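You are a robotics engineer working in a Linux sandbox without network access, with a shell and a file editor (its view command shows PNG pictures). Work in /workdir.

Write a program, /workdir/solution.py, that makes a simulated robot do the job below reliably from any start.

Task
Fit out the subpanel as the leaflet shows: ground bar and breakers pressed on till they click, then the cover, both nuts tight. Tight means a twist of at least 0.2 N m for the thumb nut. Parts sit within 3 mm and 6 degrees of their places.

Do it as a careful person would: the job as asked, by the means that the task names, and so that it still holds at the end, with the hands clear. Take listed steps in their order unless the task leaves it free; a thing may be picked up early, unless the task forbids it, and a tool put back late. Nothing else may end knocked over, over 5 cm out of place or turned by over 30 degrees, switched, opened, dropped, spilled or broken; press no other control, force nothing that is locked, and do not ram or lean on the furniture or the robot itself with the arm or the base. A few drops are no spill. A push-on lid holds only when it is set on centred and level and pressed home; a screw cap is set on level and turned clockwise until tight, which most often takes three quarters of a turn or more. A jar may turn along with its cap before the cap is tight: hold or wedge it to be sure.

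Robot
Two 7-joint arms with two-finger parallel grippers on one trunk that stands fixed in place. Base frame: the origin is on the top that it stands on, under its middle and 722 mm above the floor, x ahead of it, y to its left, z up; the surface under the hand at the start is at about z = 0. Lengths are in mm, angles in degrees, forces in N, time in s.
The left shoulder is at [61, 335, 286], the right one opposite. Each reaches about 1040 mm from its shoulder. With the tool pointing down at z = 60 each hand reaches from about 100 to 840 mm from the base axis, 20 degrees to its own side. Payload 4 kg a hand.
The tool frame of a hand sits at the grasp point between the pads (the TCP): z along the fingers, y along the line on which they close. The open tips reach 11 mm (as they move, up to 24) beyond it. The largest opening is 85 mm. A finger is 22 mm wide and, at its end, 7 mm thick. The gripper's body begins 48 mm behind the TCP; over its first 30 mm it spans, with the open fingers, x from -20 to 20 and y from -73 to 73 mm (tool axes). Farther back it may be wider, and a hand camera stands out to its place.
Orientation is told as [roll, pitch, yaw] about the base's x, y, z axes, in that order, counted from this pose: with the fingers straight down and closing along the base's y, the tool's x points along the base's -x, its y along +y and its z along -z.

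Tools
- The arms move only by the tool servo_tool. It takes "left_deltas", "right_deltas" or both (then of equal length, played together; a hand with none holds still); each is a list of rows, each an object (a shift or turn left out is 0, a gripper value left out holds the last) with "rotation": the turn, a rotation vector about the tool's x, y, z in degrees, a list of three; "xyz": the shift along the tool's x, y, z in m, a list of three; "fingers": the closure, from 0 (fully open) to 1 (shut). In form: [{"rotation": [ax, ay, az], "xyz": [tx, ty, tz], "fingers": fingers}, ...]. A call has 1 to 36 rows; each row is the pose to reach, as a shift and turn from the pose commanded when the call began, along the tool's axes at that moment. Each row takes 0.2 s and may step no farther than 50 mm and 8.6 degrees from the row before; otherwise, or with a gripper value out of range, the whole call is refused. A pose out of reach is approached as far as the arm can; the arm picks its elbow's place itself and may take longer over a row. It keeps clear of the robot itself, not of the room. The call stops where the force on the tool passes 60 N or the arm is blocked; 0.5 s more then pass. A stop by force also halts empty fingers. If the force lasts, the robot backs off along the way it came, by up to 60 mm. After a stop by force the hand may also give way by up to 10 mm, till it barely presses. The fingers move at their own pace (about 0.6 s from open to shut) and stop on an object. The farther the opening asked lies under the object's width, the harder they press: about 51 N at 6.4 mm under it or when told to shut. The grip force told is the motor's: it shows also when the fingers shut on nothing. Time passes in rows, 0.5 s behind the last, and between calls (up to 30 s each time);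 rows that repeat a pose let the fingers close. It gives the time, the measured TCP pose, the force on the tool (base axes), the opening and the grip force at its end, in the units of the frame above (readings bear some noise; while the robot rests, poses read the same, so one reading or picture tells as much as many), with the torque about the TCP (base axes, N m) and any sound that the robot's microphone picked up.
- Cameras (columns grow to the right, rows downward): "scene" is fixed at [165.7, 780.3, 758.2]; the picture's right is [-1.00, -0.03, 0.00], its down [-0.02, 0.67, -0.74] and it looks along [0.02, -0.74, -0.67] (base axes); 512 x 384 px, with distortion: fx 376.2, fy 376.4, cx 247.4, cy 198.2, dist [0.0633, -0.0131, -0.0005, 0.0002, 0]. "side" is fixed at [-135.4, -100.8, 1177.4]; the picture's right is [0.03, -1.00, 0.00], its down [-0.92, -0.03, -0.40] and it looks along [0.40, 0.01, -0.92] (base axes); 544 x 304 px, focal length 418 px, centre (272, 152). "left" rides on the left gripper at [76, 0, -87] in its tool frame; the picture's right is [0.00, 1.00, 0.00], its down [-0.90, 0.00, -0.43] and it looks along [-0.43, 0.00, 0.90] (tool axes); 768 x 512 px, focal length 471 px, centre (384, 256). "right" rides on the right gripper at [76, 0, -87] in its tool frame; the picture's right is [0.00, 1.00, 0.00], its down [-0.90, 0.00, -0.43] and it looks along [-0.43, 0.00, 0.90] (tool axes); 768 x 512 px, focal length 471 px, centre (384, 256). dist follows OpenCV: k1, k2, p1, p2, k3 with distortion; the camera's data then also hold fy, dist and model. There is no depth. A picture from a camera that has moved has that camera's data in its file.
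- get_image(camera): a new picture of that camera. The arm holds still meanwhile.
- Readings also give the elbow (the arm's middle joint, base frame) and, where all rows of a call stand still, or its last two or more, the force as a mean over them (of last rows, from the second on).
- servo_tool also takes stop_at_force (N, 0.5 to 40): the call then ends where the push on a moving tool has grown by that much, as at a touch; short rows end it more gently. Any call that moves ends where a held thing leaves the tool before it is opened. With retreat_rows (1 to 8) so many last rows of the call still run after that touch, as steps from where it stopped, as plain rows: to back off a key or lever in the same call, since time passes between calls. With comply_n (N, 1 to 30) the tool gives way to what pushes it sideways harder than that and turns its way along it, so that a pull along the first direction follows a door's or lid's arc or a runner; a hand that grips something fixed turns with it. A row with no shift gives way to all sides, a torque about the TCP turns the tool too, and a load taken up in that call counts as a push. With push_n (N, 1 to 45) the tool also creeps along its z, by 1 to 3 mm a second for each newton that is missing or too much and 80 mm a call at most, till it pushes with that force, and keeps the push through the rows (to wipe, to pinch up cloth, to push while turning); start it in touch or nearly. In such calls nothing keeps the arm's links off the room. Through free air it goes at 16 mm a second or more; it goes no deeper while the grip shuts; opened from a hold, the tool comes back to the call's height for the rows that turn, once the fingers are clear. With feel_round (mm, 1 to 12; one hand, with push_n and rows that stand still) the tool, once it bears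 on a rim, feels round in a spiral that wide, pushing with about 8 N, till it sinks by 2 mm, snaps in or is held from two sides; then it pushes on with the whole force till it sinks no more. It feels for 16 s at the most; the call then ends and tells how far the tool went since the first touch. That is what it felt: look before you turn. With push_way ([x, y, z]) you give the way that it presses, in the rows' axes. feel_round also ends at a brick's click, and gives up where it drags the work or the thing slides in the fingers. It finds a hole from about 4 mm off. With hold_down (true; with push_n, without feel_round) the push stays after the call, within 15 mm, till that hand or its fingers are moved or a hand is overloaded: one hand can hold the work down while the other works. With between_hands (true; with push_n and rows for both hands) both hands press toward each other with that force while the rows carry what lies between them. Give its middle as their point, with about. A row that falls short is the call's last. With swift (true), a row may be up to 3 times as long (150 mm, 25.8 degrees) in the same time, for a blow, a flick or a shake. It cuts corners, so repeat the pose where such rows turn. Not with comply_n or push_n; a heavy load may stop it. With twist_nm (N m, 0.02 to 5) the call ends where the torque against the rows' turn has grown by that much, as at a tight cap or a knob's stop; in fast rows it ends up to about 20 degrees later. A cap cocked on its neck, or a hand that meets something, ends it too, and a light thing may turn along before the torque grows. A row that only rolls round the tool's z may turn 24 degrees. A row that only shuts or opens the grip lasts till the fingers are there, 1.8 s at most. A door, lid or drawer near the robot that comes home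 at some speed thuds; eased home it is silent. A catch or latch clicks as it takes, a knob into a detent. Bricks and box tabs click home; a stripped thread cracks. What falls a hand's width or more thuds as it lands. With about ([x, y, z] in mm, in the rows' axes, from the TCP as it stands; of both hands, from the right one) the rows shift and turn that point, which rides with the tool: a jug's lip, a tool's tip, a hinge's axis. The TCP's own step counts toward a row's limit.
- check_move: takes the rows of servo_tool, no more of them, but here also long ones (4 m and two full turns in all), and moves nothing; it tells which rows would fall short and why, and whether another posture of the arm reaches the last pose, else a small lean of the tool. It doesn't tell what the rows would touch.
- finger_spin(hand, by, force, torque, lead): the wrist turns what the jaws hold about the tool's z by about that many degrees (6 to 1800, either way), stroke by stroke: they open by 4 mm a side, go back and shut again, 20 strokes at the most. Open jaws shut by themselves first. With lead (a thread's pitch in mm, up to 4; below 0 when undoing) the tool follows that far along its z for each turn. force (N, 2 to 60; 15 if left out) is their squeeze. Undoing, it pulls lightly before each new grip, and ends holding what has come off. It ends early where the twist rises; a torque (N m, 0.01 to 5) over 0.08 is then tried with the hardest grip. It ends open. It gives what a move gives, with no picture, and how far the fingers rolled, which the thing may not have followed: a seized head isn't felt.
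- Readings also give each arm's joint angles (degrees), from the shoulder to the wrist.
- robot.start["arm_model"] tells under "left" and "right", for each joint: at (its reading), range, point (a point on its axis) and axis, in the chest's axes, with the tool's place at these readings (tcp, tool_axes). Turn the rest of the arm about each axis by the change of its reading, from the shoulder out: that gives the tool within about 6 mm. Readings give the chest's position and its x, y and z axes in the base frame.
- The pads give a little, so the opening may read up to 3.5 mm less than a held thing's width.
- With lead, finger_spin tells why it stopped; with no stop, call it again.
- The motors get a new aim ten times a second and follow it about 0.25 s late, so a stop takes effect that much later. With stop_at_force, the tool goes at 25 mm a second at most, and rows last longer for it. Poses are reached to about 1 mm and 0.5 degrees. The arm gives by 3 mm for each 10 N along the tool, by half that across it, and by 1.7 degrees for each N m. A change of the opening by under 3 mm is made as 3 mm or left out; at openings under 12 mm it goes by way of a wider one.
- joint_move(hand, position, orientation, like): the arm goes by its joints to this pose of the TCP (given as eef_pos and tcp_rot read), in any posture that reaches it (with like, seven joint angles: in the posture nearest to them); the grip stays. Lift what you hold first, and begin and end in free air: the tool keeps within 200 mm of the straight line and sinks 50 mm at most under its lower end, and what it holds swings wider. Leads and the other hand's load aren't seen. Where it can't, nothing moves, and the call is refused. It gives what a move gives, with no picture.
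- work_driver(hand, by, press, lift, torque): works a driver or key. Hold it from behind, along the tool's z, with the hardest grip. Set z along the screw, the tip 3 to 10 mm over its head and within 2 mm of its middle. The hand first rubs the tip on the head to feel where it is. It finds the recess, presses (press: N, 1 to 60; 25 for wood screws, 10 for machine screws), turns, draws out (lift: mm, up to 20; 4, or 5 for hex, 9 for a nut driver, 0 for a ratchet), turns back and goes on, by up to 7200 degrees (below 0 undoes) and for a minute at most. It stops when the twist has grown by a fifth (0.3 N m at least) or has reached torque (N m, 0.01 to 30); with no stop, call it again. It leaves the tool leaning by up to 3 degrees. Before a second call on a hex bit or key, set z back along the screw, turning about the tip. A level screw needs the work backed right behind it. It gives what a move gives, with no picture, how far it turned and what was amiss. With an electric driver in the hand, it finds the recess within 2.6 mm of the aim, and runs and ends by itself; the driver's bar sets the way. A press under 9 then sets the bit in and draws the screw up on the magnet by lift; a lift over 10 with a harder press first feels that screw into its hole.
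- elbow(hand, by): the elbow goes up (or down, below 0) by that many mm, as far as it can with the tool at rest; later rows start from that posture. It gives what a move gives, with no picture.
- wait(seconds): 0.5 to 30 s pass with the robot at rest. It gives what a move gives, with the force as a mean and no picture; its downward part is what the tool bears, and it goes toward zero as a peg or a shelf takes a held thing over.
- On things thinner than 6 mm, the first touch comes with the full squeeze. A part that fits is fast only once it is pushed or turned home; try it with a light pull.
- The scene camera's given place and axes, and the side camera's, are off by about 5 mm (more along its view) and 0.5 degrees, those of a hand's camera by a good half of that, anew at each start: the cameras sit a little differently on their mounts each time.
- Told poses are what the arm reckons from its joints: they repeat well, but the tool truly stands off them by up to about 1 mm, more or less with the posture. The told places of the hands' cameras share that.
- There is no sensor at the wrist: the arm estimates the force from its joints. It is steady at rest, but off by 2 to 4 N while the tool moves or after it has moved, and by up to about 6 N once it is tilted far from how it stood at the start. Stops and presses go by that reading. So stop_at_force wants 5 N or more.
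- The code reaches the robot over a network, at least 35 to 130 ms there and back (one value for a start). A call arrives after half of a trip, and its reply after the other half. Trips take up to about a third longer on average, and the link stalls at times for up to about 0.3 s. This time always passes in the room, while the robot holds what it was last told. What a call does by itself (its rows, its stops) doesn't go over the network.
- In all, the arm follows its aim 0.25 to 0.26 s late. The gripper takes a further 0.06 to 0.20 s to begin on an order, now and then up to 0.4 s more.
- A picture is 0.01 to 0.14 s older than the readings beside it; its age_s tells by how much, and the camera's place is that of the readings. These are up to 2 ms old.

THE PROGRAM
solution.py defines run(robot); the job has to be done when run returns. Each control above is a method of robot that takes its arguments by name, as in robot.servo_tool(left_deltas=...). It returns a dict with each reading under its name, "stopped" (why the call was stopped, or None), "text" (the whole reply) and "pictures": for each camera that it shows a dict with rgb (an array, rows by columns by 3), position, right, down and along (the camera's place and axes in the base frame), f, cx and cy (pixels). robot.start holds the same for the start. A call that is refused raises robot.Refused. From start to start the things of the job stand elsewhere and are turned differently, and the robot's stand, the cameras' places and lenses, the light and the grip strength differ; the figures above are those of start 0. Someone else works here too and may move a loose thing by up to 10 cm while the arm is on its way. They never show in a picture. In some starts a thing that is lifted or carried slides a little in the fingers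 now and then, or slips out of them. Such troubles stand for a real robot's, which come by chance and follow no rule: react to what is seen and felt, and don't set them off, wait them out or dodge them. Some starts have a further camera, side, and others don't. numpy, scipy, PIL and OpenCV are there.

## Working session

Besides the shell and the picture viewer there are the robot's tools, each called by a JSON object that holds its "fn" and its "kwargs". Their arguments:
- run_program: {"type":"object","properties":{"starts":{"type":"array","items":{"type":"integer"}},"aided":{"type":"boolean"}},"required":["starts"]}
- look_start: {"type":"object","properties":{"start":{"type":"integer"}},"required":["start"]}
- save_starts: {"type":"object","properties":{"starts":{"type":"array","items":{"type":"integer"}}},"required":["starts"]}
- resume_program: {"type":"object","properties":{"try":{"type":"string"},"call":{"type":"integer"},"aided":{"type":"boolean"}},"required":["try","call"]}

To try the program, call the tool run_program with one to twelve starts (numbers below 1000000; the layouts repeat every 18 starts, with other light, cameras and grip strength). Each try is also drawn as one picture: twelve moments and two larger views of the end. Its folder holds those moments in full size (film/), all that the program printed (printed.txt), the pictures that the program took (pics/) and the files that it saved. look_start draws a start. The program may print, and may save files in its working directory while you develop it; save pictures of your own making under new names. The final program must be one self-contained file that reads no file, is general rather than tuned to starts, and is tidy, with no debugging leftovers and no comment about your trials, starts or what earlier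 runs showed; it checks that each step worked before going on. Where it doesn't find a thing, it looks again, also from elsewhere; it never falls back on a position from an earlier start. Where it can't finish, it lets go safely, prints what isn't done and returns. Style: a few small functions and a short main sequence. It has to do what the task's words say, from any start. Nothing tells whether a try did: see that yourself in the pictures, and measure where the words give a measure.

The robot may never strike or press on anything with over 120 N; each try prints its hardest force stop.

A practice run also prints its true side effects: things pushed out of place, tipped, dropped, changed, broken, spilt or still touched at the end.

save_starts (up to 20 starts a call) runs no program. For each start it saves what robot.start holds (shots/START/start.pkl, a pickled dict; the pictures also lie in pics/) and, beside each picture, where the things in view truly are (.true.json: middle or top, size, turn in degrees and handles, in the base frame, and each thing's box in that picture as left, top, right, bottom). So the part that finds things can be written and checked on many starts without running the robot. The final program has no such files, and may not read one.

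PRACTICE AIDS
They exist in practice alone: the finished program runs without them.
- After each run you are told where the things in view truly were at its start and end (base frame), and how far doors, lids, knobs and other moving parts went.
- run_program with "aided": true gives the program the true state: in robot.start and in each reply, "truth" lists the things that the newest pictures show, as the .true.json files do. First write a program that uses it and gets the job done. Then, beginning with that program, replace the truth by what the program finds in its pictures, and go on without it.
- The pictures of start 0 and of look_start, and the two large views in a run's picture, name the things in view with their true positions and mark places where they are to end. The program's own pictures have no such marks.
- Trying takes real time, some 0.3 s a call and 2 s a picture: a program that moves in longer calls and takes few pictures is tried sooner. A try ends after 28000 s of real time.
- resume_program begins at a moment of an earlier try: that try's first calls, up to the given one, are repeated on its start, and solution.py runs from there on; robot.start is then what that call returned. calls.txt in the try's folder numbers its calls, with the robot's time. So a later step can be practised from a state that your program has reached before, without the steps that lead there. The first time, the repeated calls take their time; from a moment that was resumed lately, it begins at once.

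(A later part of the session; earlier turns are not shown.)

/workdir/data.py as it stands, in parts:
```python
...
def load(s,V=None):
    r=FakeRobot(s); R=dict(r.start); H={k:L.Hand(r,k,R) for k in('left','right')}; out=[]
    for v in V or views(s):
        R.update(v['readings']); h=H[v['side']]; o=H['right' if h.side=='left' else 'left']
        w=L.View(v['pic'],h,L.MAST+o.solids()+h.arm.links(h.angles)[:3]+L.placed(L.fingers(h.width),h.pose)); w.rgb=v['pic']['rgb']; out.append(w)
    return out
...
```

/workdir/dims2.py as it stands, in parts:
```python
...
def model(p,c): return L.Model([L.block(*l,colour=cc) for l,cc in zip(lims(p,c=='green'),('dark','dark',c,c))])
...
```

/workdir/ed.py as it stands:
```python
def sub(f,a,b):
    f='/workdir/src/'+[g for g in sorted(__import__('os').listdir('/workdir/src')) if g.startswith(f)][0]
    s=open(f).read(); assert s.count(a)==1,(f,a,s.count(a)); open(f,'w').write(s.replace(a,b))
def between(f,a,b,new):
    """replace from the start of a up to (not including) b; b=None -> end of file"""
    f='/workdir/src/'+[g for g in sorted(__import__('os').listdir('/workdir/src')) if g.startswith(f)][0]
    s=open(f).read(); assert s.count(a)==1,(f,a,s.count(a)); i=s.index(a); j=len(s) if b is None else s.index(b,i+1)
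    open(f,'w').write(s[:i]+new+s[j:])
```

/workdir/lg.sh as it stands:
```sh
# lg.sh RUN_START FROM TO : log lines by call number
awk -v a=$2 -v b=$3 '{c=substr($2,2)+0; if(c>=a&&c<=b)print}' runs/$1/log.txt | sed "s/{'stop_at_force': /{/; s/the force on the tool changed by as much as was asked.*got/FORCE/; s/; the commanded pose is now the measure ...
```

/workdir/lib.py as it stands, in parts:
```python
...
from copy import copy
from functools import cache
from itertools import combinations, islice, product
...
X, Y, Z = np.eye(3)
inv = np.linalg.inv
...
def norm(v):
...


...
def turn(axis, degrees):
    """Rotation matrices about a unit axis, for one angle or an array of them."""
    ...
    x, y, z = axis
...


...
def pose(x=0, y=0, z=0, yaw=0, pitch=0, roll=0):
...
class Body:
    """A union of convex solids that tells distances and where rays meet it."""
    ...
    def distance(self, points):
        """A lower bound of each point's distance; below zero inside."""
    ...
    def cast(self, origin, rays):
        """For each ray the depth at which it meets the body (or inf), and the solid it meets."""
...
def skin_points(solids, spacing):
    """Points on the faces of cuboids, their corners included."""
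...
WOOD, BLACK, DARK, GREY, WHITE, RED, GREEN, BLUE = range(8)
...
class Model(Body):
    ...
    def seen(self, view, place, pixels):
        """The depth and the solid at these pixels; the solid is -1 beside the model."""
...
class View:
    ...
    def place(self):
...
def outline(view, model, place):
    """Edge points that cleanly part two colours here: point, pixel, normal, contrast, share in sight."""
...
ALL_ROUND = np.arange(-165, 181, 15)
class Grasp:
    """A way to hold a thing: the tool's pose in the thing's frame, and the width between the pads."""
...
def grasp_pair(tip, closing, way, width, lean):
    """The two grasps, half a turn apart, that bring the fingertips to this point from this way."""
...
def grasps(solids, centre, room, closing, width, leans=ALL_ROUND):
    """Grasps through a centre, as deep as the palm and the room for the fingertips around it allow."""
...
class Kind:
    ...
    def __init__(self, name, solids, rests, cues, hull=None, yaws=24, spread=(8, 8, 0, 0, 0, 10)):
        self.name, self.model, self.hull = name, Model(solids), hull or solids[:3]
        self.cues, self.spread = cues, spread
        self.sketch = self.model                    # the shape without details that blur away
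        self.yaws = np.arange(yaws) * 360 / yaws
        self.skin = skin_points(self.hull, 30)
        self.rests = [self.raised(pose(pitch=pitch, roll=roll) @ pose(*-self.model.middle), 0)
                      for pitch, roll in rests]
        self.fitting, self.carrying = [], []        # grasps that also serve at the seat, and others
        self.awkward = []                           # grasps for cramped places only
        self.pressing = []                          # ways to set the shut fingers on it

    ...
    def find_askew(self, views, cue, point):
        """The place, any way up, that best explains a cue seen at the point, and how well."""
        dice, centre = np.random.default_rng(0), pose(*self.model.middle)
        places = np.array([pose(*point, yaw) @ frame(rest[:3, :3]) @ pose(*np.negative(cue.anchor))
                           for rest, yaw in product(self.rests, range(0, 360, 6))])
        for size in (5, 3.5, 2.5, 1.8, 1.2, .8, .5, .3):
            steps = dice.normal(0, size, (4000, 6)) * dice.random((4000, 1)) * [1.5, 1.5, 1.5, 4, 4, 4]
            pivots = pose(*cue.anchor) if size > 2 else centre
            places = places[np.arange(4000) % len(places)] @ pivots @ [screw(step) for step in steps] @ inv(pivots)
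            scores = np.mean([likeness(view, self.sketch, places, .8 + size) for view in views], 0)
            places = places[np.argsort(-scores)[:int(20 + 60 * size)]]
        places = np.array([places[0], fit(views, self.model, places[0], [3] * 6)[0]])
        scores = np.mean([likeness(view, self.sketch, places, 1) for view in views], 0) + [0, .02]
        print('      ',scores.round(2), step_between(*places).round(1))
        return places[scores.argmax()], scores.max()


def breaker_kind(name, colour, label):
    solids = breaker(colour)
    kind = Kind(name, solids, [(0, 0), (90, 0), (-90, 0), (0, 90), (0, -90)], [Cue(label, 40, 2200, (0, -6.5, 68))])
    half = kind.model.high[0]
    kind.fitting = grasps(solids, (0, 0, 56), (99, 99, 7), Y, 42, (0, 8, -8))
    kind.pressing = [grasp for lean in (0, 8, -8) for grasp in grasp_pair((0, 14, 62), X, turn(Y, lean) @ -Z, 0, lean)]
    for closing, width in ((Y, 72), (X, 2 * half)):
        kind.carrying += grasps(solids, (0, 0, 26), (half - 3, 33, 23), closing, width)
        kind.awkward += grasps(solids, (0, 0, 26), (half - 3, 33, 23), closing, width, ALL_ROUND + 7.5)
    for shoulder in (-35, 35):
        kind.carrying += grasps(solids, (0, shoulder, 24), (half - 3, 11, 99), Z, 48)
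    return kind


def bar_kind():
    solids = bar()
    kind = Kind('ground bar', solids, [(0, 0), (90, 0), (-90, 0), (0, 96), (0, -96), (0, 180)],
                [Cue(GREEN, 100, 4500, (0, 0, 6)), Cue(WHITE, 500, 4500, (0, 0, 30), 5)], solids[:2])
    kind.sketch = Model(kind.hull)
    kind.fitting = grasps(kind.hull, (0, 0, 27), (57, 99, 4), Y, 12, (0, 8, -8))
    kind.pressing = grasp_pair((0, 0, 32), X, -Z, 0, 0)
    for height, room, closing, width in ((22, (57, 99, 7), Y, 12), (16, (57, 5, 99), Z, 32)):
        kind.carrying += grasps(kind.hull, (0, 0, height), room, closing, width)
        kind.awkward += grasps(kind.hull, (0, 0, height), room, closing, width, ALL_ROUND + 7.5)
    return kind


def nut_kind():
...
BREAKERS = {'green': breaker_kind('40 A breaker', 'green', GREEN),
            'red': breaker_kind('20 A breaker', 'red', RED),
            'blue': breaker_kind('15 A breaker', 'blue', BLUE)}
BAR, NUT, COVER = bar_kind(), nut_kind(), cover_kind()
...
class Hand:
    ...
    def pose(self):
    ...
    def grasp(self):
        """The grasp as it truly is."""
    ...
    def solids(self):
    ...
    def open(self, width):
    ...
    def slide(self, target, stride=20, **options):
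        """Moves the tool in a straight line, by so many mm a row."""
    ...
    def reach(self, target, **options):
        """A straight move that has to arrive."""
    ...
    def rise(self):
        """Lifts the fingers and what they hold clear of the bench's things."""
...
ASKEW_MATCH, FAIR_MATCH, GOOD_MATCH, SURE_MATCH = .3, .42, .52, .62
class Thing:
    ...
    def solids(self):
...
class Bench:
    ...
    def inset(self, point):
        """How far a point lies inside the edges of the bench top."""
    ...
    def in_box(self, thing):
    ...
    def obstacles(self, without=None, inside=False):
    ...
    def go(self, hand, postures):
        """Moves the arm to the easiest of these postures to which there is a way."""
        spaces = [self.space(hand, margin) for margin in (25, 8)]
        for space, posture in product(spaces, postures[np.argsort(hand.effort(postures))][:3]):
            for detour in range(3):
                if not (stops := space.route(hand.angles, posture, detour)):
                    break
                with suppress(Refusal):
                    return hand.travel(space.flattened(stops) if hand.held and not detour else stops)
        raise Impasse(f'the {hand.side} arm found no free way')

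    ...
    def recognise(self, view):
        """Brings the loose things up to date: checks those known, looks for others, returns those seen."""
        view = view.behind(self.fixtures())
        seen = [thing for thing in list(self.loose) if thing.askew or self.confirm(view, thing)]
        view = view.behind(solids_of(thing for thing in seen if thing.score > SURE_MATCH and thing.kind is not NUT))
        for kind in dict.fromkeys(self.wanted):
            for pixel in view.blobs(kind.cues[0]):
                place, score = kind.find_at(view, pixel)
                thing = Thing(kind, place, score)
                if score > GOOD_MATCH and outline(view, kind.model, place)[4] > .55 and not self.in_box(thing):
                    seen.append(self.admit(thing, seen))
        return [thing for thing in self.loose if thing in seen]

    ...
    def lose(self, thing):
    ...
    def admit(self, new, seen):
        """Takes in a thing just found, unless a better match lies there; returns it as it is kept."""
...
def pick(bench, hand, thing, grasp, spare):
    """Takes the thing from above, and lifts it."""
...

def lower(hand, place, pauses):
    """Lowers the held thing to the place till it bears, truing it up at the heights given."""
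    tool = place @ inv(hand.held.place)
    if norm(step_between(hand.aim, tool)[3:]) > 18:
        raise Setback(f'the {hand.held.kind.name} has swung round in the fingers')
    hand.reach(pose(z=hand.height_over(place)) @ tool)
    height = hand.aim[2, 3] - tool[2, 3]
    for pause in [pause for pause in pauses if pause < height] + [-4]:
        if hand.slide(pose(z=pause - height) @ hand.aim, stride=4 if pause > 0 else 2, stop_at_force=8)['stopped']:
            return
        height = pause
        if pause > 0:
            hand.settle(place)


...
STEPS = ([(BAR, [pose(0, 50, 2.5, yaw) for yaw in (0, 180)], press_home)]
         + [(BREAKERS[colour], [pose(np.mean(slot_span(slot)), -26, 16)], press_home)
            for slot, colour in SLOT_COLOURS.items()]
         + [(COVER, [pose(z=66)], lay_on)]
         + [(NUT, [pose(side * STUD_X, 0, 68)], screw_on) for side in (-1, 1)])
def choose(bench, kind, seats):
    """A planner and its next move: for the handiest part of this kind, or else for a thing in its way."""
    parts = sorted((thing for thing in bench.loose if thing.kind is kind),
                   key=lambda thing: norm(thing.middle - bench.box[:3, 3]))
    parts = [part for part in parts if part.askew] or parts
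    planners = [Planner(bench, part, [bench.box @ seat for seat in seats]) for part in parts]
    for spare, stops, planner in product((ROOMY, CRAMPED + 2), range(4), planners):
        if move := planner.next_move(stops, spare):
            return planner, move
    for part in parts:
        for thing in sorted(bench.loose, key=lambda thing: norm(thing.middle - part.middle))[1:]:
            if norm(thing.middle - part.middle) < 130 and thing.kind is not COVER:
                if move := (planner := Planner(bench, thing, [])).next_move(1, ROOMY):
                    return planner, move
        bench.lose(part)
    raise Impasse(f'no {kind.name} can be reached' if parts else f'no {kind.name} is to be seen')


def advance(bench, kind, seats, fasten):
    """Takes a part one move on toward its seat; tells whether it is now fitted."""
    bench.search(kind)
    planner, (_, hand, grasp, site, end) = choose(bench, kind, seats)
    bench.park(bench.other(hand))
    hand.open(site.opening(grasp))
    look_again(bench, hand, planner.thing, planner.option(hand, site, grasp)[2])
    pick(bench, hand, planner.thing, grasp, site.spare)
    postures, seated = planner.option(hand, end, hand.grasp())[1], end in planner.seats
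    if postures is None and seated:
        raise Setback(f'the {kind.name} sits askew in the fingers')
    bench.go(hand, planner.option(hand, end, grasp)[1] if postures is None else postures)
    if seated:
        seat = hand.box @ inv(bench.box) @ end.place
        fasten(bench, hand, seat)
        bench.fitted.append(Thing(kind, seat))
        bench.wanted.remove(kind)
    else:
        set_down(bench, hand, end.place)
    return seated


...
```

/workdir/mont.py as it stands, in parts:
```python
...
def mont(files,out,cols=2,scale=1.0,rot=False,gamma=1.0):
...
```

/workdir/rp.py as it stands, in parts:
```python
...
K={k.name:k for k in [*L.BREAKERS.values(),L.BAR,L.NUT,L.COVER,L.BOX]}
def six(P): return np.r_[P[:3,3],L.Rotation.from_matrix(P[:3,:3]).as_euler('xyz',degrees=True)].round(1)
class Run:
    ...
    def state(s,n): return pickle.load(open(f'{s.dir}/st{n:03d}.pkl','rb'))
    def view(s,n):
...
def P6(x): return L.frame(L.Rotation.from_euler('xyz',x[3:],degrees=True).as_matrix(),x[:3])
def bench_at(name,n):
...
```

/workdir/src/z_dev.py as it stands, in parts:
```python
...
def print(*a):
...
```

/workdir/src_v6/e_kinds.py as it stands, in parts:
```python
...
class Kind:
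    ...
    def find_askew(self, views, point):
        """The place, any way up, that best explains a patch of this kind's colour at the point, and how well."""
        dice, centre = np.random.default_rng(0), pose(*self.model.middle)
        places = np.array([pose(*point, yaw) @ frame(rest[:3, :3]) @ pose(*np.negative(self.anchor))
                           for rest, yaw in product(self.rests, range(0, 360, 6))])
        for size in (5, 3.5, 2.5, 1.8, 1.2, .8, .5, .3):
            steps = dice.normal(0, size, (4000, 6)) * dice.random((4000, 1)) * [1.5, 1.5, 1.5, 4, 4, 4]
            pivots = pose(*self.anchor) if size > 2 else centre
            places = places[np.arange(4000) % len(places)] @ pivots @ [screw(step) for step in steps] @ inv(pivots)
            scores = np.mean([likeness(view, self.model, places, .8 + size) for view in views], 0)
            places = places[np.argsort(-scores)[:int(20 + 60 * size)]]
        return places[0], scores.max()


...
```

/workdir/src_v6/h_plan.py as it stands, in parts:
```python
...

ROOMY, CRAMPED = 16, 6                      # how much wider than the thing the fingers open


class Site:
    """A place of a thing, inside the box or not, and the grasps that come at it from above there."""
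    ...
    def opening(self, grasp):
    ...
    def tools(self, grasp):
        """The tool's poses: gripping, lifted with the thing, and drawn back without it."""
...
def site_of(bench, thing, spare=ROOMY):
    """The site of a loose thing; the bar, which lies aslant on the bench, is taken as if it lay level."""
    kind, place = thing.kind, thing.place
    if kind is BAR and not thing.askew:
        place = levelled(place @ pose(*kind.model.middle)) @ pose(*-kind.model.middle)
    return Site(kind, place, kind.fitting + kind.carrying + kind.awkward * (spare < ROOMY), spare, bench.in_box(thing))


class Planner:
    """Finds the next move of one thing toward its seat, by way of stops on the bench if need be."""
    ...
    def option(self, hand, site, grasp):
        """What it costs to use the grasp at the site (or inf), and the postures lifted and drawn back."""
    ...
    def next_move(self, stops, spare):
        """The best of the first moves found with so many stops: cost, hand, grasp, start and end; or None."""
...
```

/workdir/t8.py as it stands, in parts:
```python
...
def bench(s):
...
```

```bash
cd /workdir
cat > e.py <<'E'
from ed import *
between('e','        places = np.array([places[0], fit','\n\ndef breaker_kind','''        return places[0], scores.max()
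''')
sub('e','''    for shoulder in (-35, 35):
''','''    for y, z in product((-24, 24), (12, 36)):
        kind.corners += grasps(solids, (0, y, z), (9, 9, 9), X, 2 * half)
    for z, width in ((12, 72), (36, 72), (55, 42)):
        kind.corners += grasps(solids, (0, 0, z), (min(half - 3, 9), 99, 6), Y, width)
    for shoulder in (-35, 35):
''')
sub('e','''        kind.awkward += grasps(kind.hull, (0, 0, height), room, closing, width, ALL_ROUND + 7.5)
''','''        kind.awkward += grasps(kind.hull, (0, 0, height), room, closing, width, ALL_ROUND + 7.5)
        for x in (-22, 22, -44, 44):
            kind.corners += grasps(kind.hull, (x, 0, height), (12, *room[1:]), closing, width)
''')
sub('e','''        self.awkward = []                           # grasps for cramped places only
''','''        self.awkward, self.corners = [], []         # grasps for cramped places, and off the middle for the worst
''')
sub('h','''ROOMY, CRAMPED = 16, 6                      # how much wider than the thing the fingers open
''','''ROOMY, NARROW, CRAMPED = 16, 8, 6           # how much wider than the thing the fingers open
''')
sub('h','''    return Site(kind, place, kind.fitting + kind.carrying + kind.awkward * (spare < ROOMY), spare, bench.in_box(thing))
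''','''    choice = kind.fitting + kind.carrying + kind.awkward * (spare < ROOMY) + kind.corners * (spare < NARROW)
    return Site(kind, place, choice, spare, bench.in_box(thing))
''')
import re
s=open('src/h_plan.py').read()
s+='''
    def drag_move(self):
        """A move that drags the thing, under the shut fingers, to where there is more room to take it; or None."""
        def room(shift):
            space = partial(self.space, self.bench.hands[0], inside=site.inside)
            moved = roomy.moved(pose(*shift))
            return max(moved.room(space(moved.opening(grasp)), grasp) for grasp in roomy.grasps)

        roomy = site_of(self.bench, self.thing)
        site, skin = Site(self.kind, roomy.place, [], 0, roomy.inside), skin_points(self.thing.solids(), 8)
        around, over = Body(self.bench.obstacles(self.thing, site.inside)), self.thing.middle + 200 * Z
        top = over - Z * Body(self.thing.solids()).cast(over, -Z[None])[0]
        touches = [Grasp(inv(site.place) @ grasp.tool, 0) for closing in turn(Z, range(0, 180, 30)) @ Y
                   for lean in (0, 15, -15) for grasp in grasp_pair(top, closing, turn(closing, lean) @ -Z, 0, lean)]
        shifts = [way * length for way, length in product(turn(Z, range(0, 360, 30)) @ X, (15, 30, 55))
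                  if around.distance(skin + np.linspace(0, way * length, 6)[:, None]).min()
                  > min(around.distance(skin).min(), 0) - 1]
        for shift in sorted(shifts, key=room, reverse=True)[:4]:
            end = site.moved(pose(*shift))
            moves = [(self.option(hand, site, touch)[0] + self.option(hand, end, touch)[0], hand, touch, site, end)
                     for hand, touch in product(self.bench.hands, touches)]
            if (move := min(moves, key=lambda move: move[0]))[0] < np.inf and room(shift) > room(0 * X) + 3:
                return move
        return None
'''
open('src/h_plan.py','w').write(s)
sub('a','from functools import cache','from functools import cache, partial')
sub('i','product((ROOMY, CRAMPED + 2), range(4), planners)','product((ROOMY, NARROW, CRAMPED), range(4), planners)')
between('i','    for part in parts:\n        for thing in sorted(bench.loose','    raise Impasse','''    for part, planner in zip(parts, planners):
        for thing in sorted(bench.loose, key=lambda thing: norm(thing.middle - part.middle))[1:]:
            if norm(thing.middle - part.middle) < 130 and thing.kind is not COVER:
                if move := (mover := Planner(bench, thing, [])).next_move(1, ROOMY):
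                    return mover, move
        if (kind is BAR or abs(part.place[2, 2]) < .5) and (move := planner.drag_move()):
            return planner, move
        bench.lose(part)
''')
sub('i','''def lower(hand, place, pauses):''','''def drag(bench, hand, thing, touch, shift):
    """Sets the shut fingers on a thing, presses lightly and slides it along."""
    touching, _, back = site_of(bench, thing).tools(touch)
    hand.reach(back)
    hand.slide(pose(z=-6) @ touching, stride=4, stop_at_force=8)
    hand.slide(shift @ hand.aim, stride=3, push_n=10, push_way=(-hand.aim[2, :3]).tolist())
    thing.place = shift @ thing.place
    bench.lose(thing)
    hand.rise()


def lower(hand, place, pauses):''')
sub('i','''    pick(bench, hand, planner.thing, grasp, site.spare)
''','''    if not grasp.width:
        drag(bench, hand, planner.thing, grasp, end.place @ inv(site.place))
        return False
    pick(bench, hand, planner.thing, grasp, site.spare)
''')
E
python e.py; sh mk.sh; cat > t34.py <<'E'
import warnings; warnings.simplefilter('ignore')
from t8 import *
CASES={1008:(34,L.BAR,[362.9,-112.2,24.3,-0.5,-9.6,-86.2]),1014:(29,L.BAR,[348.,119.5,22.5,0.8,2.4,-67.9]),1016:(29,L.BAR,[579.4,49.8,22.9,-1.,-0.2,-0.6]),
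1012:(105,L.NUT,[310.2,-6.8,75.4,-6.1,-4.6,76.1]),1018:(100,L.NUT,[282.5,-165.5,92.1,52.8,-4.8,139.5]),1013:(93,L.BREAKERS['blue'],[347.6,-283.2,39.6,-138.5,-33.9,163.1]),1019:(41,L.BREAKERS['red'],[257.9,-274.7,38.4,90.6,85.3,-2.9]),1010:(26,L.BAR,None)}
print({k.name:(len(k.carrying),len(k.awkward),len(k.corners)) for k in K.values()})
for s in map(int,sys.argv[1:]):
    n,kind,p=CASES[s]; b=bench_at(f'019_start{s}',n)
    b.loose=[t for t in b.loose if t.kind is not kind]
    b.loose.append(L.Thing(kind,P6(p)@L.pose(*-kind.model.middle),.5,True) if p else L.Thing(kind,P6([355.3,-190.7,9.3,96,0,96.2])))
    seats=L.STEPS[len(b.fitted)][1]; t=time.time()
    try:
        P,(c,h,g,site,end)=L.choose(b,kind,seats)
        print(s,P.kind.name,h.side,'w',g.width,'spare',site.spare,'cost',round(c),'tool',six(site.place@g.tool@L.DOWN),'in thing',g.tool[:3,3].round(),'->',six(end.place),'from',six(site.place),f'{time.time()-t:.0f}s',flush=True)
    except L.Setback as e: print(s,'FAIL',e,f'{time.time()-t:.0f}s')
E
python t34.py 1010 1008 1014 1016 > /tmp/a.txt & python t34.py 1013 1019 1012 1018 > /tmp/b.txt; wait; cat /tmp/a.txt /tmp/b.txt | cut -c1-260
```

```text
{'40 A breaker': (148, 96, 310), '20 A breaker': (148, 96, 314), '15 A breaker': (148, 96, 314), 'ground bar': (96, 96, 384), 'thumb nut': (276, 0, 0), 'cover': (44, 0, 0), 'box': (0, 0, 0)}
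1010 ground bar right w 0 spare 0 cost 37 tool [ 376.9 -192.1   37.     0.   -15.   150. ] in thing [-4. 29. 21.] -> [ 410.2 -190.7    7.6   90.     0.    96.2] from [ 355.2 -190.7    7.6   90.     0.    96.2] 8s
1008 15 A breaker left w 72 spare 16 cost 232 tool [452.6 -35.3  22.   -0.   45.   54. ] in thing [10.  0. 36.] -> [450. 180.   0.   0.   0. -90.] from [ 431.5  -64.3   12.2 -126.   -90.     0. ] 8s
1014 ground bar left w 12 spare 8 cost 141 tool [348.1 118.1  53.6  -0.8  -2.4 112.1] in thing [ 0.  0. 47.] -> [349.9 120.5   3.1   0.    0.1 -89.9] from [348.  120.2   6.1   0.8   2.4 -67.9] 1s
1016 ground bar left w 12 spare 8 cost 111 tool [579.3  50.3  54.    1.    0.2 179.4] in thing [ 0.  0. 47.] -> [580.3  49.9   3.1   0.1  -0.   -0.3] from [579.5  49.5   6.5  -1.   -0.2  -0.6] 1s
{'40 A breaker': (148, 96, 310), '20 A breaker': (148, 96, 314), '15 A breaker': (148, 96, 314), 'ground bar': (96, 96, 384), 'thumb nut': (276, 0, 0), 'cover': (44, 0, 0), 'box': (0, 0, 0)}
1013 15 A breaker right w 72 spare 6 cost 603 tool [ 359.8 -260.6   70.5  -33.4   -2.6   11.1] in thing [13.  0. -1.] -> [540.  173.   12.2 -90.  -90.    0. ] from [ 369.5 -264.2   62.6 -138.5  -33.9  163.1] 14s
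1019 20 A breaker left w 42 spare 6 cost 554 tool [ 254.3 -282.1   77.2    4.9  -14.9  -94.8] in thing [-39.   0.  45.] -> [ 356.2  123.8   12.2 -135.    90.     0. ] from [ 260.2 -237.8   38.4   90.6   85.3   -2.9] 9s
1012 thumb nut left w 26 spare 16 cost 271 tool [ 318.2   -4.9   97.    -1.   -22.4 -163.7] in thing [  6. -10.  29.] -> [390. 180.   0.   0.   0.   0.] from [311.3  -6.3  66.5  -6.1  -4.6  76.1] 5s
1018 thumb nut right w 26 spare 16 cost 341 tool [ 293.8 -154.5  109.6   -6.5  -42.6 -126.1] in thing [ 0.  5. 32.] -> [180.   0.   0.   0.   0. -90.] from [ 277.5 -170.7   86.7   52.8   -4.8  139.5] 3s
```

```bash
cd /workdir; sh lg.sh 019_start1009 408 424 170; echo; grep -n -E "PLAN|Setback|ASKEW|NEW|GONE|INSPECT" runs/019_start1009/log.txt | awk '$2>1730' | cut -c1-170 | head -24; echo; sh lg.sh 019_start1015 741 752 170; echo;  sh lg.sh 019_start1017 863 872 170
```

```text
 874 c408 joint l [322.2 118.6 131.2 7.5 23.0 18.1] F [-1.0 -3.4 -0.4] T -0.08 w 72.0 
 876 c409 joint l [431.8 157.9 144.5 21.0 1.3 42.9] F [-0.8 -2.1 -0.6] T 0.02 w 72.0 
 878 c410 joint l [500.7 232.4 148.3 16.4 -25.2 65.5] F [-0.4 -2.9 -1.9] T 0.0 w 72.0 
 880 c411 joint l [570.4 290.0 141.6 0.0 -44.9 89.9] F [0.1 -2.5 -2.6] T 0.32 w 72.0 
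 880 c412 pic 58 left
 880 c412 HELD 20 A met 0.75 moved [-1.6 0.2 -0.2 0.2 -0.7 0.1]
 882 c413 servo l [570.9 289.7 141.5 0.5 -44.4 90.1] F [0.3 -2.9 -2.4] T 0.25 w 72.0 
 888 c414 servo l [570.2 289.3 47.7 0.4 -44.4 90.1] F [-0.4 -2.6 1.5] T 0.13 w 72.4 {8} 
 889 c415 servo l [571.1 288.7 47.7 0.4 -44.4 90.1] F [0.4 -1.3 -0.6] T 0.24 w 72.4 
 890 c416 servo l [571.8 289.2 47.8 0.4 -44.3 90.1] F [0.3 -1.4 -0.4] T 0.27 w 72.4 
 890 c417 servo l [570.3 289.6 48.0 0.3 -44.4 90.1] F [1.3 -2.2 0.8] T 0.24 w 72.4 
 891 c418 servo l [571.0 288.7 47.6 0.4 -44.4 90.0] F [0.6 -2.2 0.5] T 0.32 w 72.4 
 892 c419 servo l [571.1 288.6 47.6 0.4 -44.4 90.0] F [0.5 -2.1 1.0] T 0.28 w 72.4 {8} stopped in row 4 (left hand): FORCE 
 892 c419 LOWER 20 A gap 12.16 off [0.6 0.2 12.2 -0.1 0.1 0.1]
 892 c419 PRINT Setback: something is in the way on the bench.
 893 c420 servo l [571.1 288.6 47.6 0.4 -44.4 90.0] F [0.4 -2.2 1.0] T 0.29 w 72.4 
 896 c421 servo l [571.3 288.4 141.1 0.2 -44.3 90.2] F [-0.1 -1.8 -3.1] T 0.24 w 72.4 
 898 c422 joint l [550.2 232.9 166.2 -3.9 -42.8 93.0] F [-0.7 -3.7 0.0] T 0.32 w 72.4 
 900 c423 joint l [529.1 178.6 140.3 -1.0 -23.2 159.1] F [-0.2 -1.5 -1.9] T 0.09 w 72.4 
 903 c424 joint l [508.3 123.8 165.7 7.5 -40.0 -139.8] F [-0.1 -1.6 0.6] T -0.25 w 72.4 

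1023:  1734 c849 PRINT Setback: misplaced for practice.
1024:  1734 c849 PLAN thumb nut left w26 sp16 lean 30/30 cost 291 [562.3, -33.1, 0.0, 0.0, 0.0, 60.7] ->  [420.0, 60.0, 0.0, 0.0, 0.0, -90.0] cpu 7
1059:  1793 c879 PLAN thumb nut left w26 sp16 lean 0/0 cost 64 [420.0, 60.0, 0.0, 0.0, 0.0, -90.0] -> SEAT [299.9, -51.3, 67.9, 0.1, 0.0, -90.0] cpu 2
1187:  2086 c1001 PRINT Setback: no thumb nut can be reached.
1188:  2086 c1001 INSPECT [-514.0, 683.0, 13.0] 3 ['thum']
1193:  2098 c1005 INSPECT [300.0, -180.0, -0.0] 3 ['thum']
1203:  2108 c1011   ASKEW thum 3 [324.0, -120.0, 80.0] [325.0, -118.8, 67.6, 5.7, 3.1, -54.6] 0.62
1204:  2108 c1011   ASKEW thum 3 [334.0, -131.0, 136.0] [341.3, -134.4, 131.7, 18.8, 13.6, -145.9] 0.17
1205:  2108 c1011   ASKEW thum 3 [354.0, -102.0, 70.0] [366.5, -90.9, 63.9, -105.6, -28.5, 97.0] 0.12
1206:  2108 c1011 PLAN thumb nut right w26 sp16 lean 7/0 cost 111 [325.0, -118.8, 67.6, 5.7, 3.1, -54.6] -> SEAT [299.8, -309.7, 67.8, 0.1, 0.0, -90.0] cpu 1

 1476 c741 servo l [481.4 116.7 34.7 1.6 -3.9 73.1] F [-0.8 -1.0 0.7] T 0.27 w 42.3 
 1479 c742 servo l [481.7 111.6 141.3 1.5 -3.9 73.1] F [-1.3 -2.2 -0.1] T 0.2 w 42.3 
 1479 c742 PLAN thumb nut left w26 sp16 lean 0/0 cost 67 [480.0 120.0 0.0 0.0 0.0 -135.0] -> SEAT [299.6 148.8 68.3 0.1 -0.0 -90.0] cpu 2
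 1482 c743 servo l [481.7 111.8 140.6 1.6 -3.9 73.1] F [-1.3 -2.4 0.0] T 0.19 w 42.3 
 1484 c744 joint l [480.4 115.7 138.5 1.7 -1.3 43.9] F [-2.9 -1.5 0.1] T 0.0 w 42.9 
 1487 c745 joint l [480.2 119.9 135.7 0.1 0.1 14.9] F [-2.6 -1.4 0.7] T 0.14 w 42.3 
 1487 c746 pic 97 left
 1487 c746 seen thum 0.87 d6.7;
 1487 c746 PRINT Setback: the thumb nut does not lie as expected.
 1487 c746 PLAN thumb nut left w26 sp16 lean 0/0 cost 64 [484.2 125.2 0.0 0.0 0.0 -114.9] -> SEAT [299.6 148.8 68.3 0.1 -0.0 -90.0] cpu 2
 1490 c747 servo l [480.2 119.9 135.8 0.1 0.1 15.0] F [-2.6 -1.2 0.6] T 0.12 w 42.3 
 1494 c748 joint l [484.5 125.7 135.5 0.2 0.0 65.1] F [-2.1 -2.5 1.5] T 0.25 w 42.3 
 1494 c749 pic 98 left
 1494 c749 seen thum 0.87 d0.1;
 1494 c749 PRINT Setback: the thumb nut does not lie as expected.
 1494 c749 PLAN thumb nut left w26 sp16 lean 0/0 cost 96 [484.2 125.1 0.0 0.0 0.0 33.8] -> SEAT [299.6 148.8 68.3 0.1 -0.0 -90.0] cpu 2
 1498 c750 servo l [484.6 125.8 135.6 0.2 0.0 65.1] F [-2.1 -2.6 1.7] T 0.26 w 42.3 
 1500 c751 joint l [484.5 125.2 135.8 0.2 0.0 94.6] F [-3.0 -1.7 0.8] T 0.0 w 42.3 
 1502 c752 joint l [484.3 124.9 135.9 0.2 0.0 123.7] F [-0.4 -1.6 0.1] T 0.01 w 42.3 

 1836 c863 servo r [299.5 48.6 128.9 0.1 -0.1 -168.9] F [-1.2 0.1 1.2] T -0.12 w 33.8 
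 1836 c863 PLAN thumb nut right w26 sp16 lean 0/0 cost 145 [324.9 292.3 0.0 0.0 0.0 59.0] -> SEAT [299.2 -209.3 70.0 0.1 0.0 -90.0] cpu 2
 1839 c864 servo r [299.5 48.7 128.6 0.2 -0.1 -168.9] F [-1.3 0.2 1.3] T -0.12 w 42.2 
 1841 c865 joint r [300.2 48.6 163.7 0.1 -0.0 -168.9] F [-0.4 0.1 -0.1] T -0.01 w 42.2 
 1843 c866 joint r [339.2 179.0 155.4 0.1 -1.7 167.3] F [-1.2 -0.6 0.6] T 0.03 w 42.2 
 1845 c867 joint r [325.1 292.0 135.0 0.0 0.2 149.0] F [0.3 -1.1 0.6] T 0.12 w 42.2 
 1845 c868 pic 101 right
 1845 c868 seen thum 0.86 d0.9;
 1845 c868 PRINT Setback: the thumb nut does not lie as expected.
 1845 c868 PLAN thumb nut right w26 sp16 lean 0/0 cost 144 [325.7 291.8 0.0 0.0 0.0 28.2] -> SEAT [299.2 -209.3 70.0 0.1 0.0 -90.0] cpu 1
 1848 c869 servo r [325.2 292.1 135.6 -0.1 0.2 149.0] F [-0.1 -1.9 -0.1] T 0.06 w 42.2 
 1850 c870 joint r [325.5 291.7 135.3 0.1 0.0 178.1] F [-1.8 1.0 -0.1] T 0.05 w 42.2 
 1850 c871 pic 102 right
 1850 c871 seen thum 0.81 d0.2;
 1852 c872 servo r [325.4 291.8 135.5 0.0 -0.0 178.1] F [-1.7 1.1 0.0] T 0.05 w 42.2 
```

```bash
cd /workdir; python - <<'E'
import warnings; warnings.simplefilter('ignore')
from rp import *
from mont import mont
r=Run('019_start1009'); st=r.state(58); print([(n,six(p)[:3]) for n,p,s in st['loose']], [x[0].mean((0,1)).round() for x in st['rest']])
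mont([r.pics[57],r.dir+'/pics/000_scene.png'],'v/m.png',2,.8)
E
grep -n "c419" runs/019_start1009/log.txt | cut -c1-400 | head -1
```

```text
[('20 A breaker', array([355.3, 103.8,  12.2])), ('15 A breaker', array([140. , -52.8,  12.2])), ('cover', array([ 215.7, -578.3,    8.5])), ('15 A breaker', array([508.3, 164. ,  12.2])), ('15 A breaker', array([296.7, 199.8,  12.2])), ('thumb nut', array([561.5, -33.2,   0. ])), ('thumb nut', array([-518.3,  675.1,   13.2])), ('thumb nut', array([428. , -27.8,   0. ]))] [array([ 214., -578.,   15.])]
509:   892 c419     servo l [571.1, 288.6, 47.6, 0.4, -44.4, 90.0] F [0.5, -2.1, 1.0] T 0.28 w 72.4 {'stop_at_force': 8} stopped in row 4 (left hand): the force on the tool changed by as much as was asked; the commanded pose now lies on the row's line, as far along as the tool got 
```

View /workdir/v/m.png

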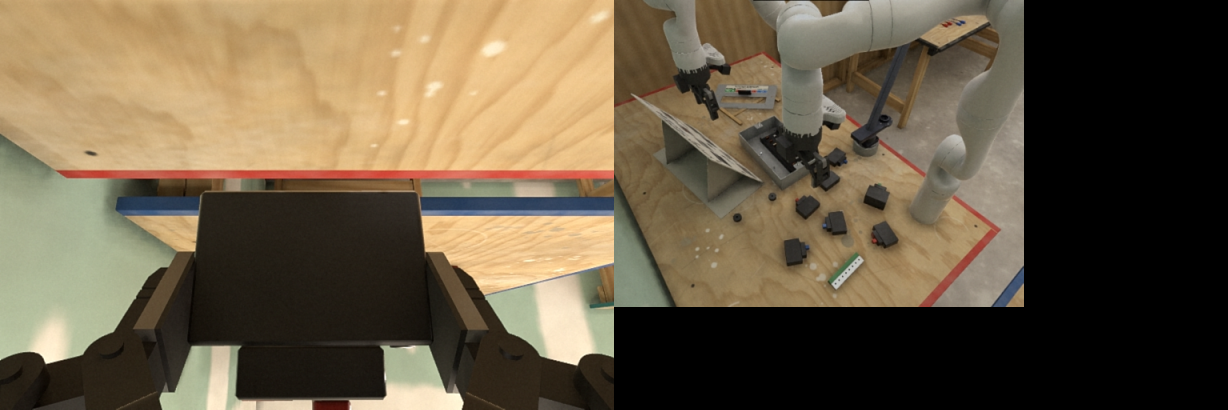

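```bash
cd /workdir; sh lg.sh 019_start1009 392 407 200 | grep -v "joint"; sh lg.sh 019_start1009 425 450 200 | grep -E "LOWER|PLAN|HELD|seen|stop"; python - <<'E'
import warnings; warnings.simplefilter('ignore')
from rp import *
from mont import mont
r=Run('019_start1009'); ims=[]
for n in (57,58):
    v=r.view(n); h=v.hand; im=v.rgb[...,::-1].copy()
    if h.held:
        P=h.pose@h.held.place; print(six(P),six(h.held.place))
        for p in L.outline(v,h.held.kind.model,P)[1]: cv2.circle(im,tuple(p.astype(int).tolist()),1,(0,255,0),-1)
    ims.append(im)
mont(ims,'v/m.png',2,.9,gamma=.6)
E
```

```text
 834 c392 servo r [229.4 60.3 18.9 -0.1 0.2 -179.7] F [2.2 -1.4 0.0] T 0.29 w 85.0 
 837 c393 servo r [229.6 60.1 123.8 -0.2 0.2 -179.7] F [1.4 -1.7 -1.6] T 0.1 w 85.0 
 837 c393 PLAN 20 A breaker left w72 sp16 lean 45/45 cost 434 [203.0 60.0 12.2 180.0 -90.0 0.0] -> [570.0 300.0 0.0 0.0 0.0 -90.0] cpu 3
 846 c396 servo l [228.7 328.2 578.1 13.6 14.8 -135.7] F [0.7 -1.9 2.1] T 0.4 w 85.0 
 858 c401 pic 56 left
 858 c401 seen 15 A 0.74 d0.3; 20 A 0.74 d0.8;
 861 c402 servo l [283.3 59.9 127.0 0.2 44.8 0.3] F [0.9 -2.7 0.5] T -0.32 w 85.0 
 862 c403 servo l [283.9 60.6 127.1 0.2 44.9 0.3] F [0.7 -3.1 0.7] T -0.38 w 85.0 
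 867 c404 servo l [238.9 61.3 21.4 0.2 44.9 0.3] F [0.5 -4.4 1.8] T -0.4 w 85.0 {10} 
 868 c405 servo l [239.4 60.9 22.0 0.2 44.9 0.3] F [0.4 -3.5 1.5] T -0.21 w 72.0 
 871 c406 servo l [239.1 60.9 127.3 0.2 44.9 0.4] F [0.5 -3.8 -1.9] T -0.42 w 72.0 
 871 c407 pic 57 left
 871 c407 HELD 20 A met 0.76 moved [0.4 0.7 0.4 0.0 -0.1 -0.3]
 909 c426 servo l [487.1 68.1 47.8 0.5 -44.3 -135.1] F [-1.0 -2.9 2.8] T -0.14 w 72.4 {8} stopped in row 22 (left hand): FORCE 
 918 c431 seen 20 A 0.69 d1.7; 15 A 0.73 d1.9; thum 0.86 d2.5; NEW 20 A 0.61 [481. 62. 37.];
 918 c431 PLAN 20 A breaker left w42 sp16 lean 0/0 cost 117 [481.0 62.5 0.0 0.0 0.0 46.1] -> SEAT [273.9 -167.8 15.8 0.1 0.0 -90.0] cpu 1
 928 c435 seen 20 A 0.64 d1.5; 15 A 0.62 d1.4; 15 A 0.64 d1.4; thum 0.86 d1.4; thum 0.88 d0.4; 20 A 0.88 d1.2;
 942 c441 HELD 20 A met 0.86 moved [-0.6 -0.4 0.1 -0.1 0.1 -0.0]
 951 c446 HELD 20 A met 0.75 moved [-0.4 0.9 -0.4 0.3 -0.6 0.0]
[ 203.    60.7  117.5 -179.9  -90.     0. ] [ 18.7  -0.1  32.4 180.   45.1   0.2]
[569.9 299.8 104.9   0.   -0.1 -90.1] [  19.     0.6   32.9 -180.    45.    -0. ]
```

View /workdir/v/m.png

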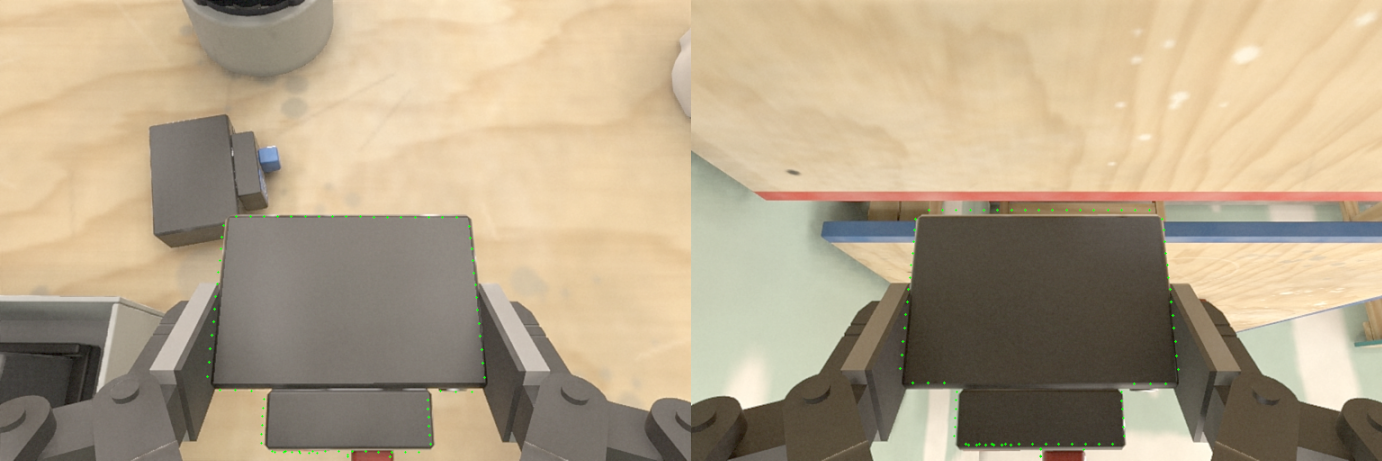

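```bash
cd /workdir; cat > e.py <<'E'
from ed import *
sub('g','''                if score > GOOD_MATCH and outline(view, kind.model, place)[4] > .55 and not self.in_box(thing):
                    seen.append(self.admit(thing, seen))
''','''                if score > GOOD_MATCH and self.inset(place[:3, 3]) > -100 and not self.in_box(thing):
                    if outline(view, kind.model, place)[4] > .55:
                        seen.append(self.admit(thing, seen))
''')
sub('i','''            if norm(thing.middle - part.middle) < 130 and thing.kind is not COVER:
''','''            near = norm(thing.middle - part.middle) < 130 and bench.in_box(thing) == bench.in_box(part)
            if near and thing.kind is not COVER:
''')
sub('i','''    """A planner and its next move: for the handiest part of this kind, or else for a thing in its way."""''','''    """A planner and its next move: for the handiest part of this kind, or else one that makes room to take it."""''')
E
python e.py; sh mk.sh; awk 'length>120{print FILENAME":"FNR": "length}' src/[a-i]*; python t34.py 1008 | tail -1 | cut -c1-250; cat src/z_dev.py | cut -c1-220; python - <<'E'
import pickle,numpy as np,cv2
for s in range(18):
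    box,leaf,top,walls,rest,loose=pickle.load(open(f'/workdir/sv/sv{s}.pkl','rb'))
    print(s,round(min(cv2.pointPolygonTest(top,(float(P[0,3]),float(P[1,3])),True) for n,P in loose)),end='; ')
E
```

```text
1008 ground bar right w 0 spare 0 cost 37 tool [ 362.9 -112.2   64.3    0.     0.     0. ] in thing [ 7. -0. 56.] -> [ 332.9 -114.9    8.1   -0.5   -9.6  -86.2] from [ 362.9 -114.9    8.1   -0.5   -9.6  -86.2] 9s


# ================================================================ DEV HOOKS
import warnings as _w; _w.simplefilter('ignore')
import os as _os, pickle as _pk, time as _tm, traceback as _tb, builtins as _bi
_L = open('log.txt', 'w'); _S = dict(n=0, call=0, t=0, cpu=_tm.process_time())
np.set_printoptions(suppress=True, linewidth=200)
def log(*a):
    _bi.print(f"{_S['t']:6.0f} c{_S['call']}", *[np.round(x, 2).tolist() if isinstance(x, (np.ndarray, float, np.floating)) else x for x in a], file=_L, flush=True)
def print(*a):
    log('PRINT', *a)
    if 'Setback:' not in a[0]: _bi.print(*a, _S['t'])
    else:
        _S['sb'] = _S.get('sb', 0) + 1
        if _S['sb'] >= MAX_SETBACKS: raise _Abort('setbacks')
class _Abort(Exception): pass
MAX_SETBACKS, MAX_TIME = 14, 3600
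try: START = int(_os.getcwd().split('start')[-1].split('_')[0])
except ValueError: START = 0
def _six(P): return np.r_[P[:3, 3], Rotation.from_matrix(P[:3, :3]).as_euler('xyz', degrees=True)].round(1)
_call = Hand.call
def call(self, control, **k):
    if _os.path.exists('/workdir/STOP') or _os.path.exists('STOP'): raise _Abort('stop file')
    try: r = _call(self, control, **k)
    except Setback as e:
        log('   REFUSED', self.side, str(e)[:200], self.angles.round(), np.round(k.get('like', [])), 'w', self.width); _S['call'] += 1; raise
    _S['t'] = self.readings['time_s']; _S['call'] += 1
    if _S['t'] > MAX_TIME: raise _Abort('time')
    if control == 'joint_move' and r['stopped']: log('   STOPPED at', self.angles, 'for', np.array(k['like']), r['text'][-300:].replace('\n', ' | '))
    if control != 'get_image':
        extra = [l for l in r['text'].split('\n') if 'heard' in l or 'reach' in l or 'roll' in l]
        if 'push_n' in k or control == 'finger_spin':
            extra = [l for l in r['text'].split('\n') if not re.match(r'(left|right|chest|time)[_ ]', l)]
        log('   ', control[:5], self.side[0], _six(self.pose @ DOWN), 'F', self.force, 'T', self.readings[self.side + '_torque'][2], 'w', self.width,
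            {a: b for a, b in k.items() if a in ('stop_at_force', 'feel_round', 'push_n', 'twist_nm')} or '', (r['stopped'] or '')[:170], str(extra)[:600] if extra else '')
    return r
Hand.call = call
_picture = Bench.picture
def picture(self, hand):
    v = _picture(self, hand); _S['n'] += 1
    _pk.dump(dict(side=hand.side, readings={k: x for k, x in hand.readings.items() if k not in ('pictures', 'truth', 'arm_model')}, mount=hand.mount, box=self.box, hbox=hand.box,
                  held=hand.held and (hand.held.kind.name, hand.held.place), leaflet=self.leaflet, loose=[(t.kind.name, t.place, t.score) for t in self.loose],
                  fixed=[(t.kind.name, t.place) for t in self.fitted], top=self.top, walls=self.walls, rest=self.rest), open(f"st{_S['n']:03d}.pkl", 'wb'))
    log('  pic', _S['n'], hand.side); return v
Bench.picture = picture
_recognise = Bench.recognise
def recognise(self, view):
    old = {t: t.place for t in self.loose}; r = _recognise(self, view)
    log('  seen', *[f'{t.kind.name[:4]} {t.score:.2f} d{norm(step_between(old[t], t.place)[:3]):.1f};' for t in r if t in old],
        *[f'NEW {t.kind.name[:4]} {t.score:.2f} {t.middle.round()};' for t in self.loose if t not in old], *[f'GONE {t.kind.name[:4]} {t.middle.round()};' for t in old if t not in self.loose])
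    return r
Bench.recognise = recognise
_askew = Kind.find_askew
def find_askew(self, views, cue, point):
    r = _askew(self, views, cue, point); log('  ASKEW', self.name[:4], len(views), point.round(), _six(r[0]), r[1]); return r
Kind.find_askew = find_askew
_inspect = Bench.inspect
def inspect(self, point, sides):
    if self.missing(): log('INSPECT', point.round(), sides, [k.name[:4] for k in self.missing()])
    _inspect(self, point, sides)
Bench.inspect = inspect
_fit = fit
def fit(*a, **k):
    r = _fit(*a, **k); _S['met'] = max(r[1], _S.get('met', 0)); return r
_calibrate = Bench.calibrate
def calibrate(self, hand):
    _S['met'] = 0; r = _calibrate(self, hand); log('CALIB', hand.side, _six(hand.box), 'mount', step_between(np.eye(4), hand.mount), _S['met'], len(r)); return r
Bench.calibrate = calibrate
_held = look_at_held
def look_at_held(bench, hand):
    old, name = hand.held.place, hand.held.kind.name[:4]; _S['met'] = 0
    try: _held(bench, hand)
    finally: log('  HELD', name, 'met', _S['met'], 'moved', step_between(np.eye(4), hand.held.place @ inv(old)).round(1))
_choose = choose
def choose(bench, kind, seats):
    t = _tm.process_time(); P, m = r = _choose(bench, kind, seats); c, h, g, a, b = m
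    ln = lambda S: int(np.degrees(np.arccos(min(1, -(S.place @ g.tool)[2, 2]))) + .5)
    log('PLAN', P.kind.name, h.side, f'w{g.width:.0f} sp{a.spare} lean {ln(a)}/{ln(b)} cost {c:.0f}', _six(a.place), '->', 'SEAT' if b.inside else '', _six(b.place), f'cpu {_tm.process_time() - t:.0f}'); return r
_lower = lower
def lower(hand, place, *a):
    _lower(hand, place, *a); log('  LOWER', hand.held.kind.name[:4], 'gap', hand.height_over(place), 'off', step_between(place, hand.pose @ hand.held.place).round(1))
_wind = wind
def wind(hand, centre, start, span, most):
    r = _wind(hand, centre, start, span, most); log('WIND', _six(start @ DOWN), span, most, r); return r
_run = run
def run(robot):
    try: _run(robot)
    except _Abort as e: log('ABORT', str(e)); _bi.print('abort', e)
    except Exception: log(_tb.format_exc()); _bi.print(_tb.format_exc()[-600:])
    log('END cpu', _tm.process_time() - _S['cpu'])
0 130; 1 177; 2 126; 3 88; 4 117; 5 151; 6 130; 7 143; 8 101; 9 189; 10 118; 11 146; 12 171; 13 127; 14 86; 15 122; 16 171; 17 132; 
```

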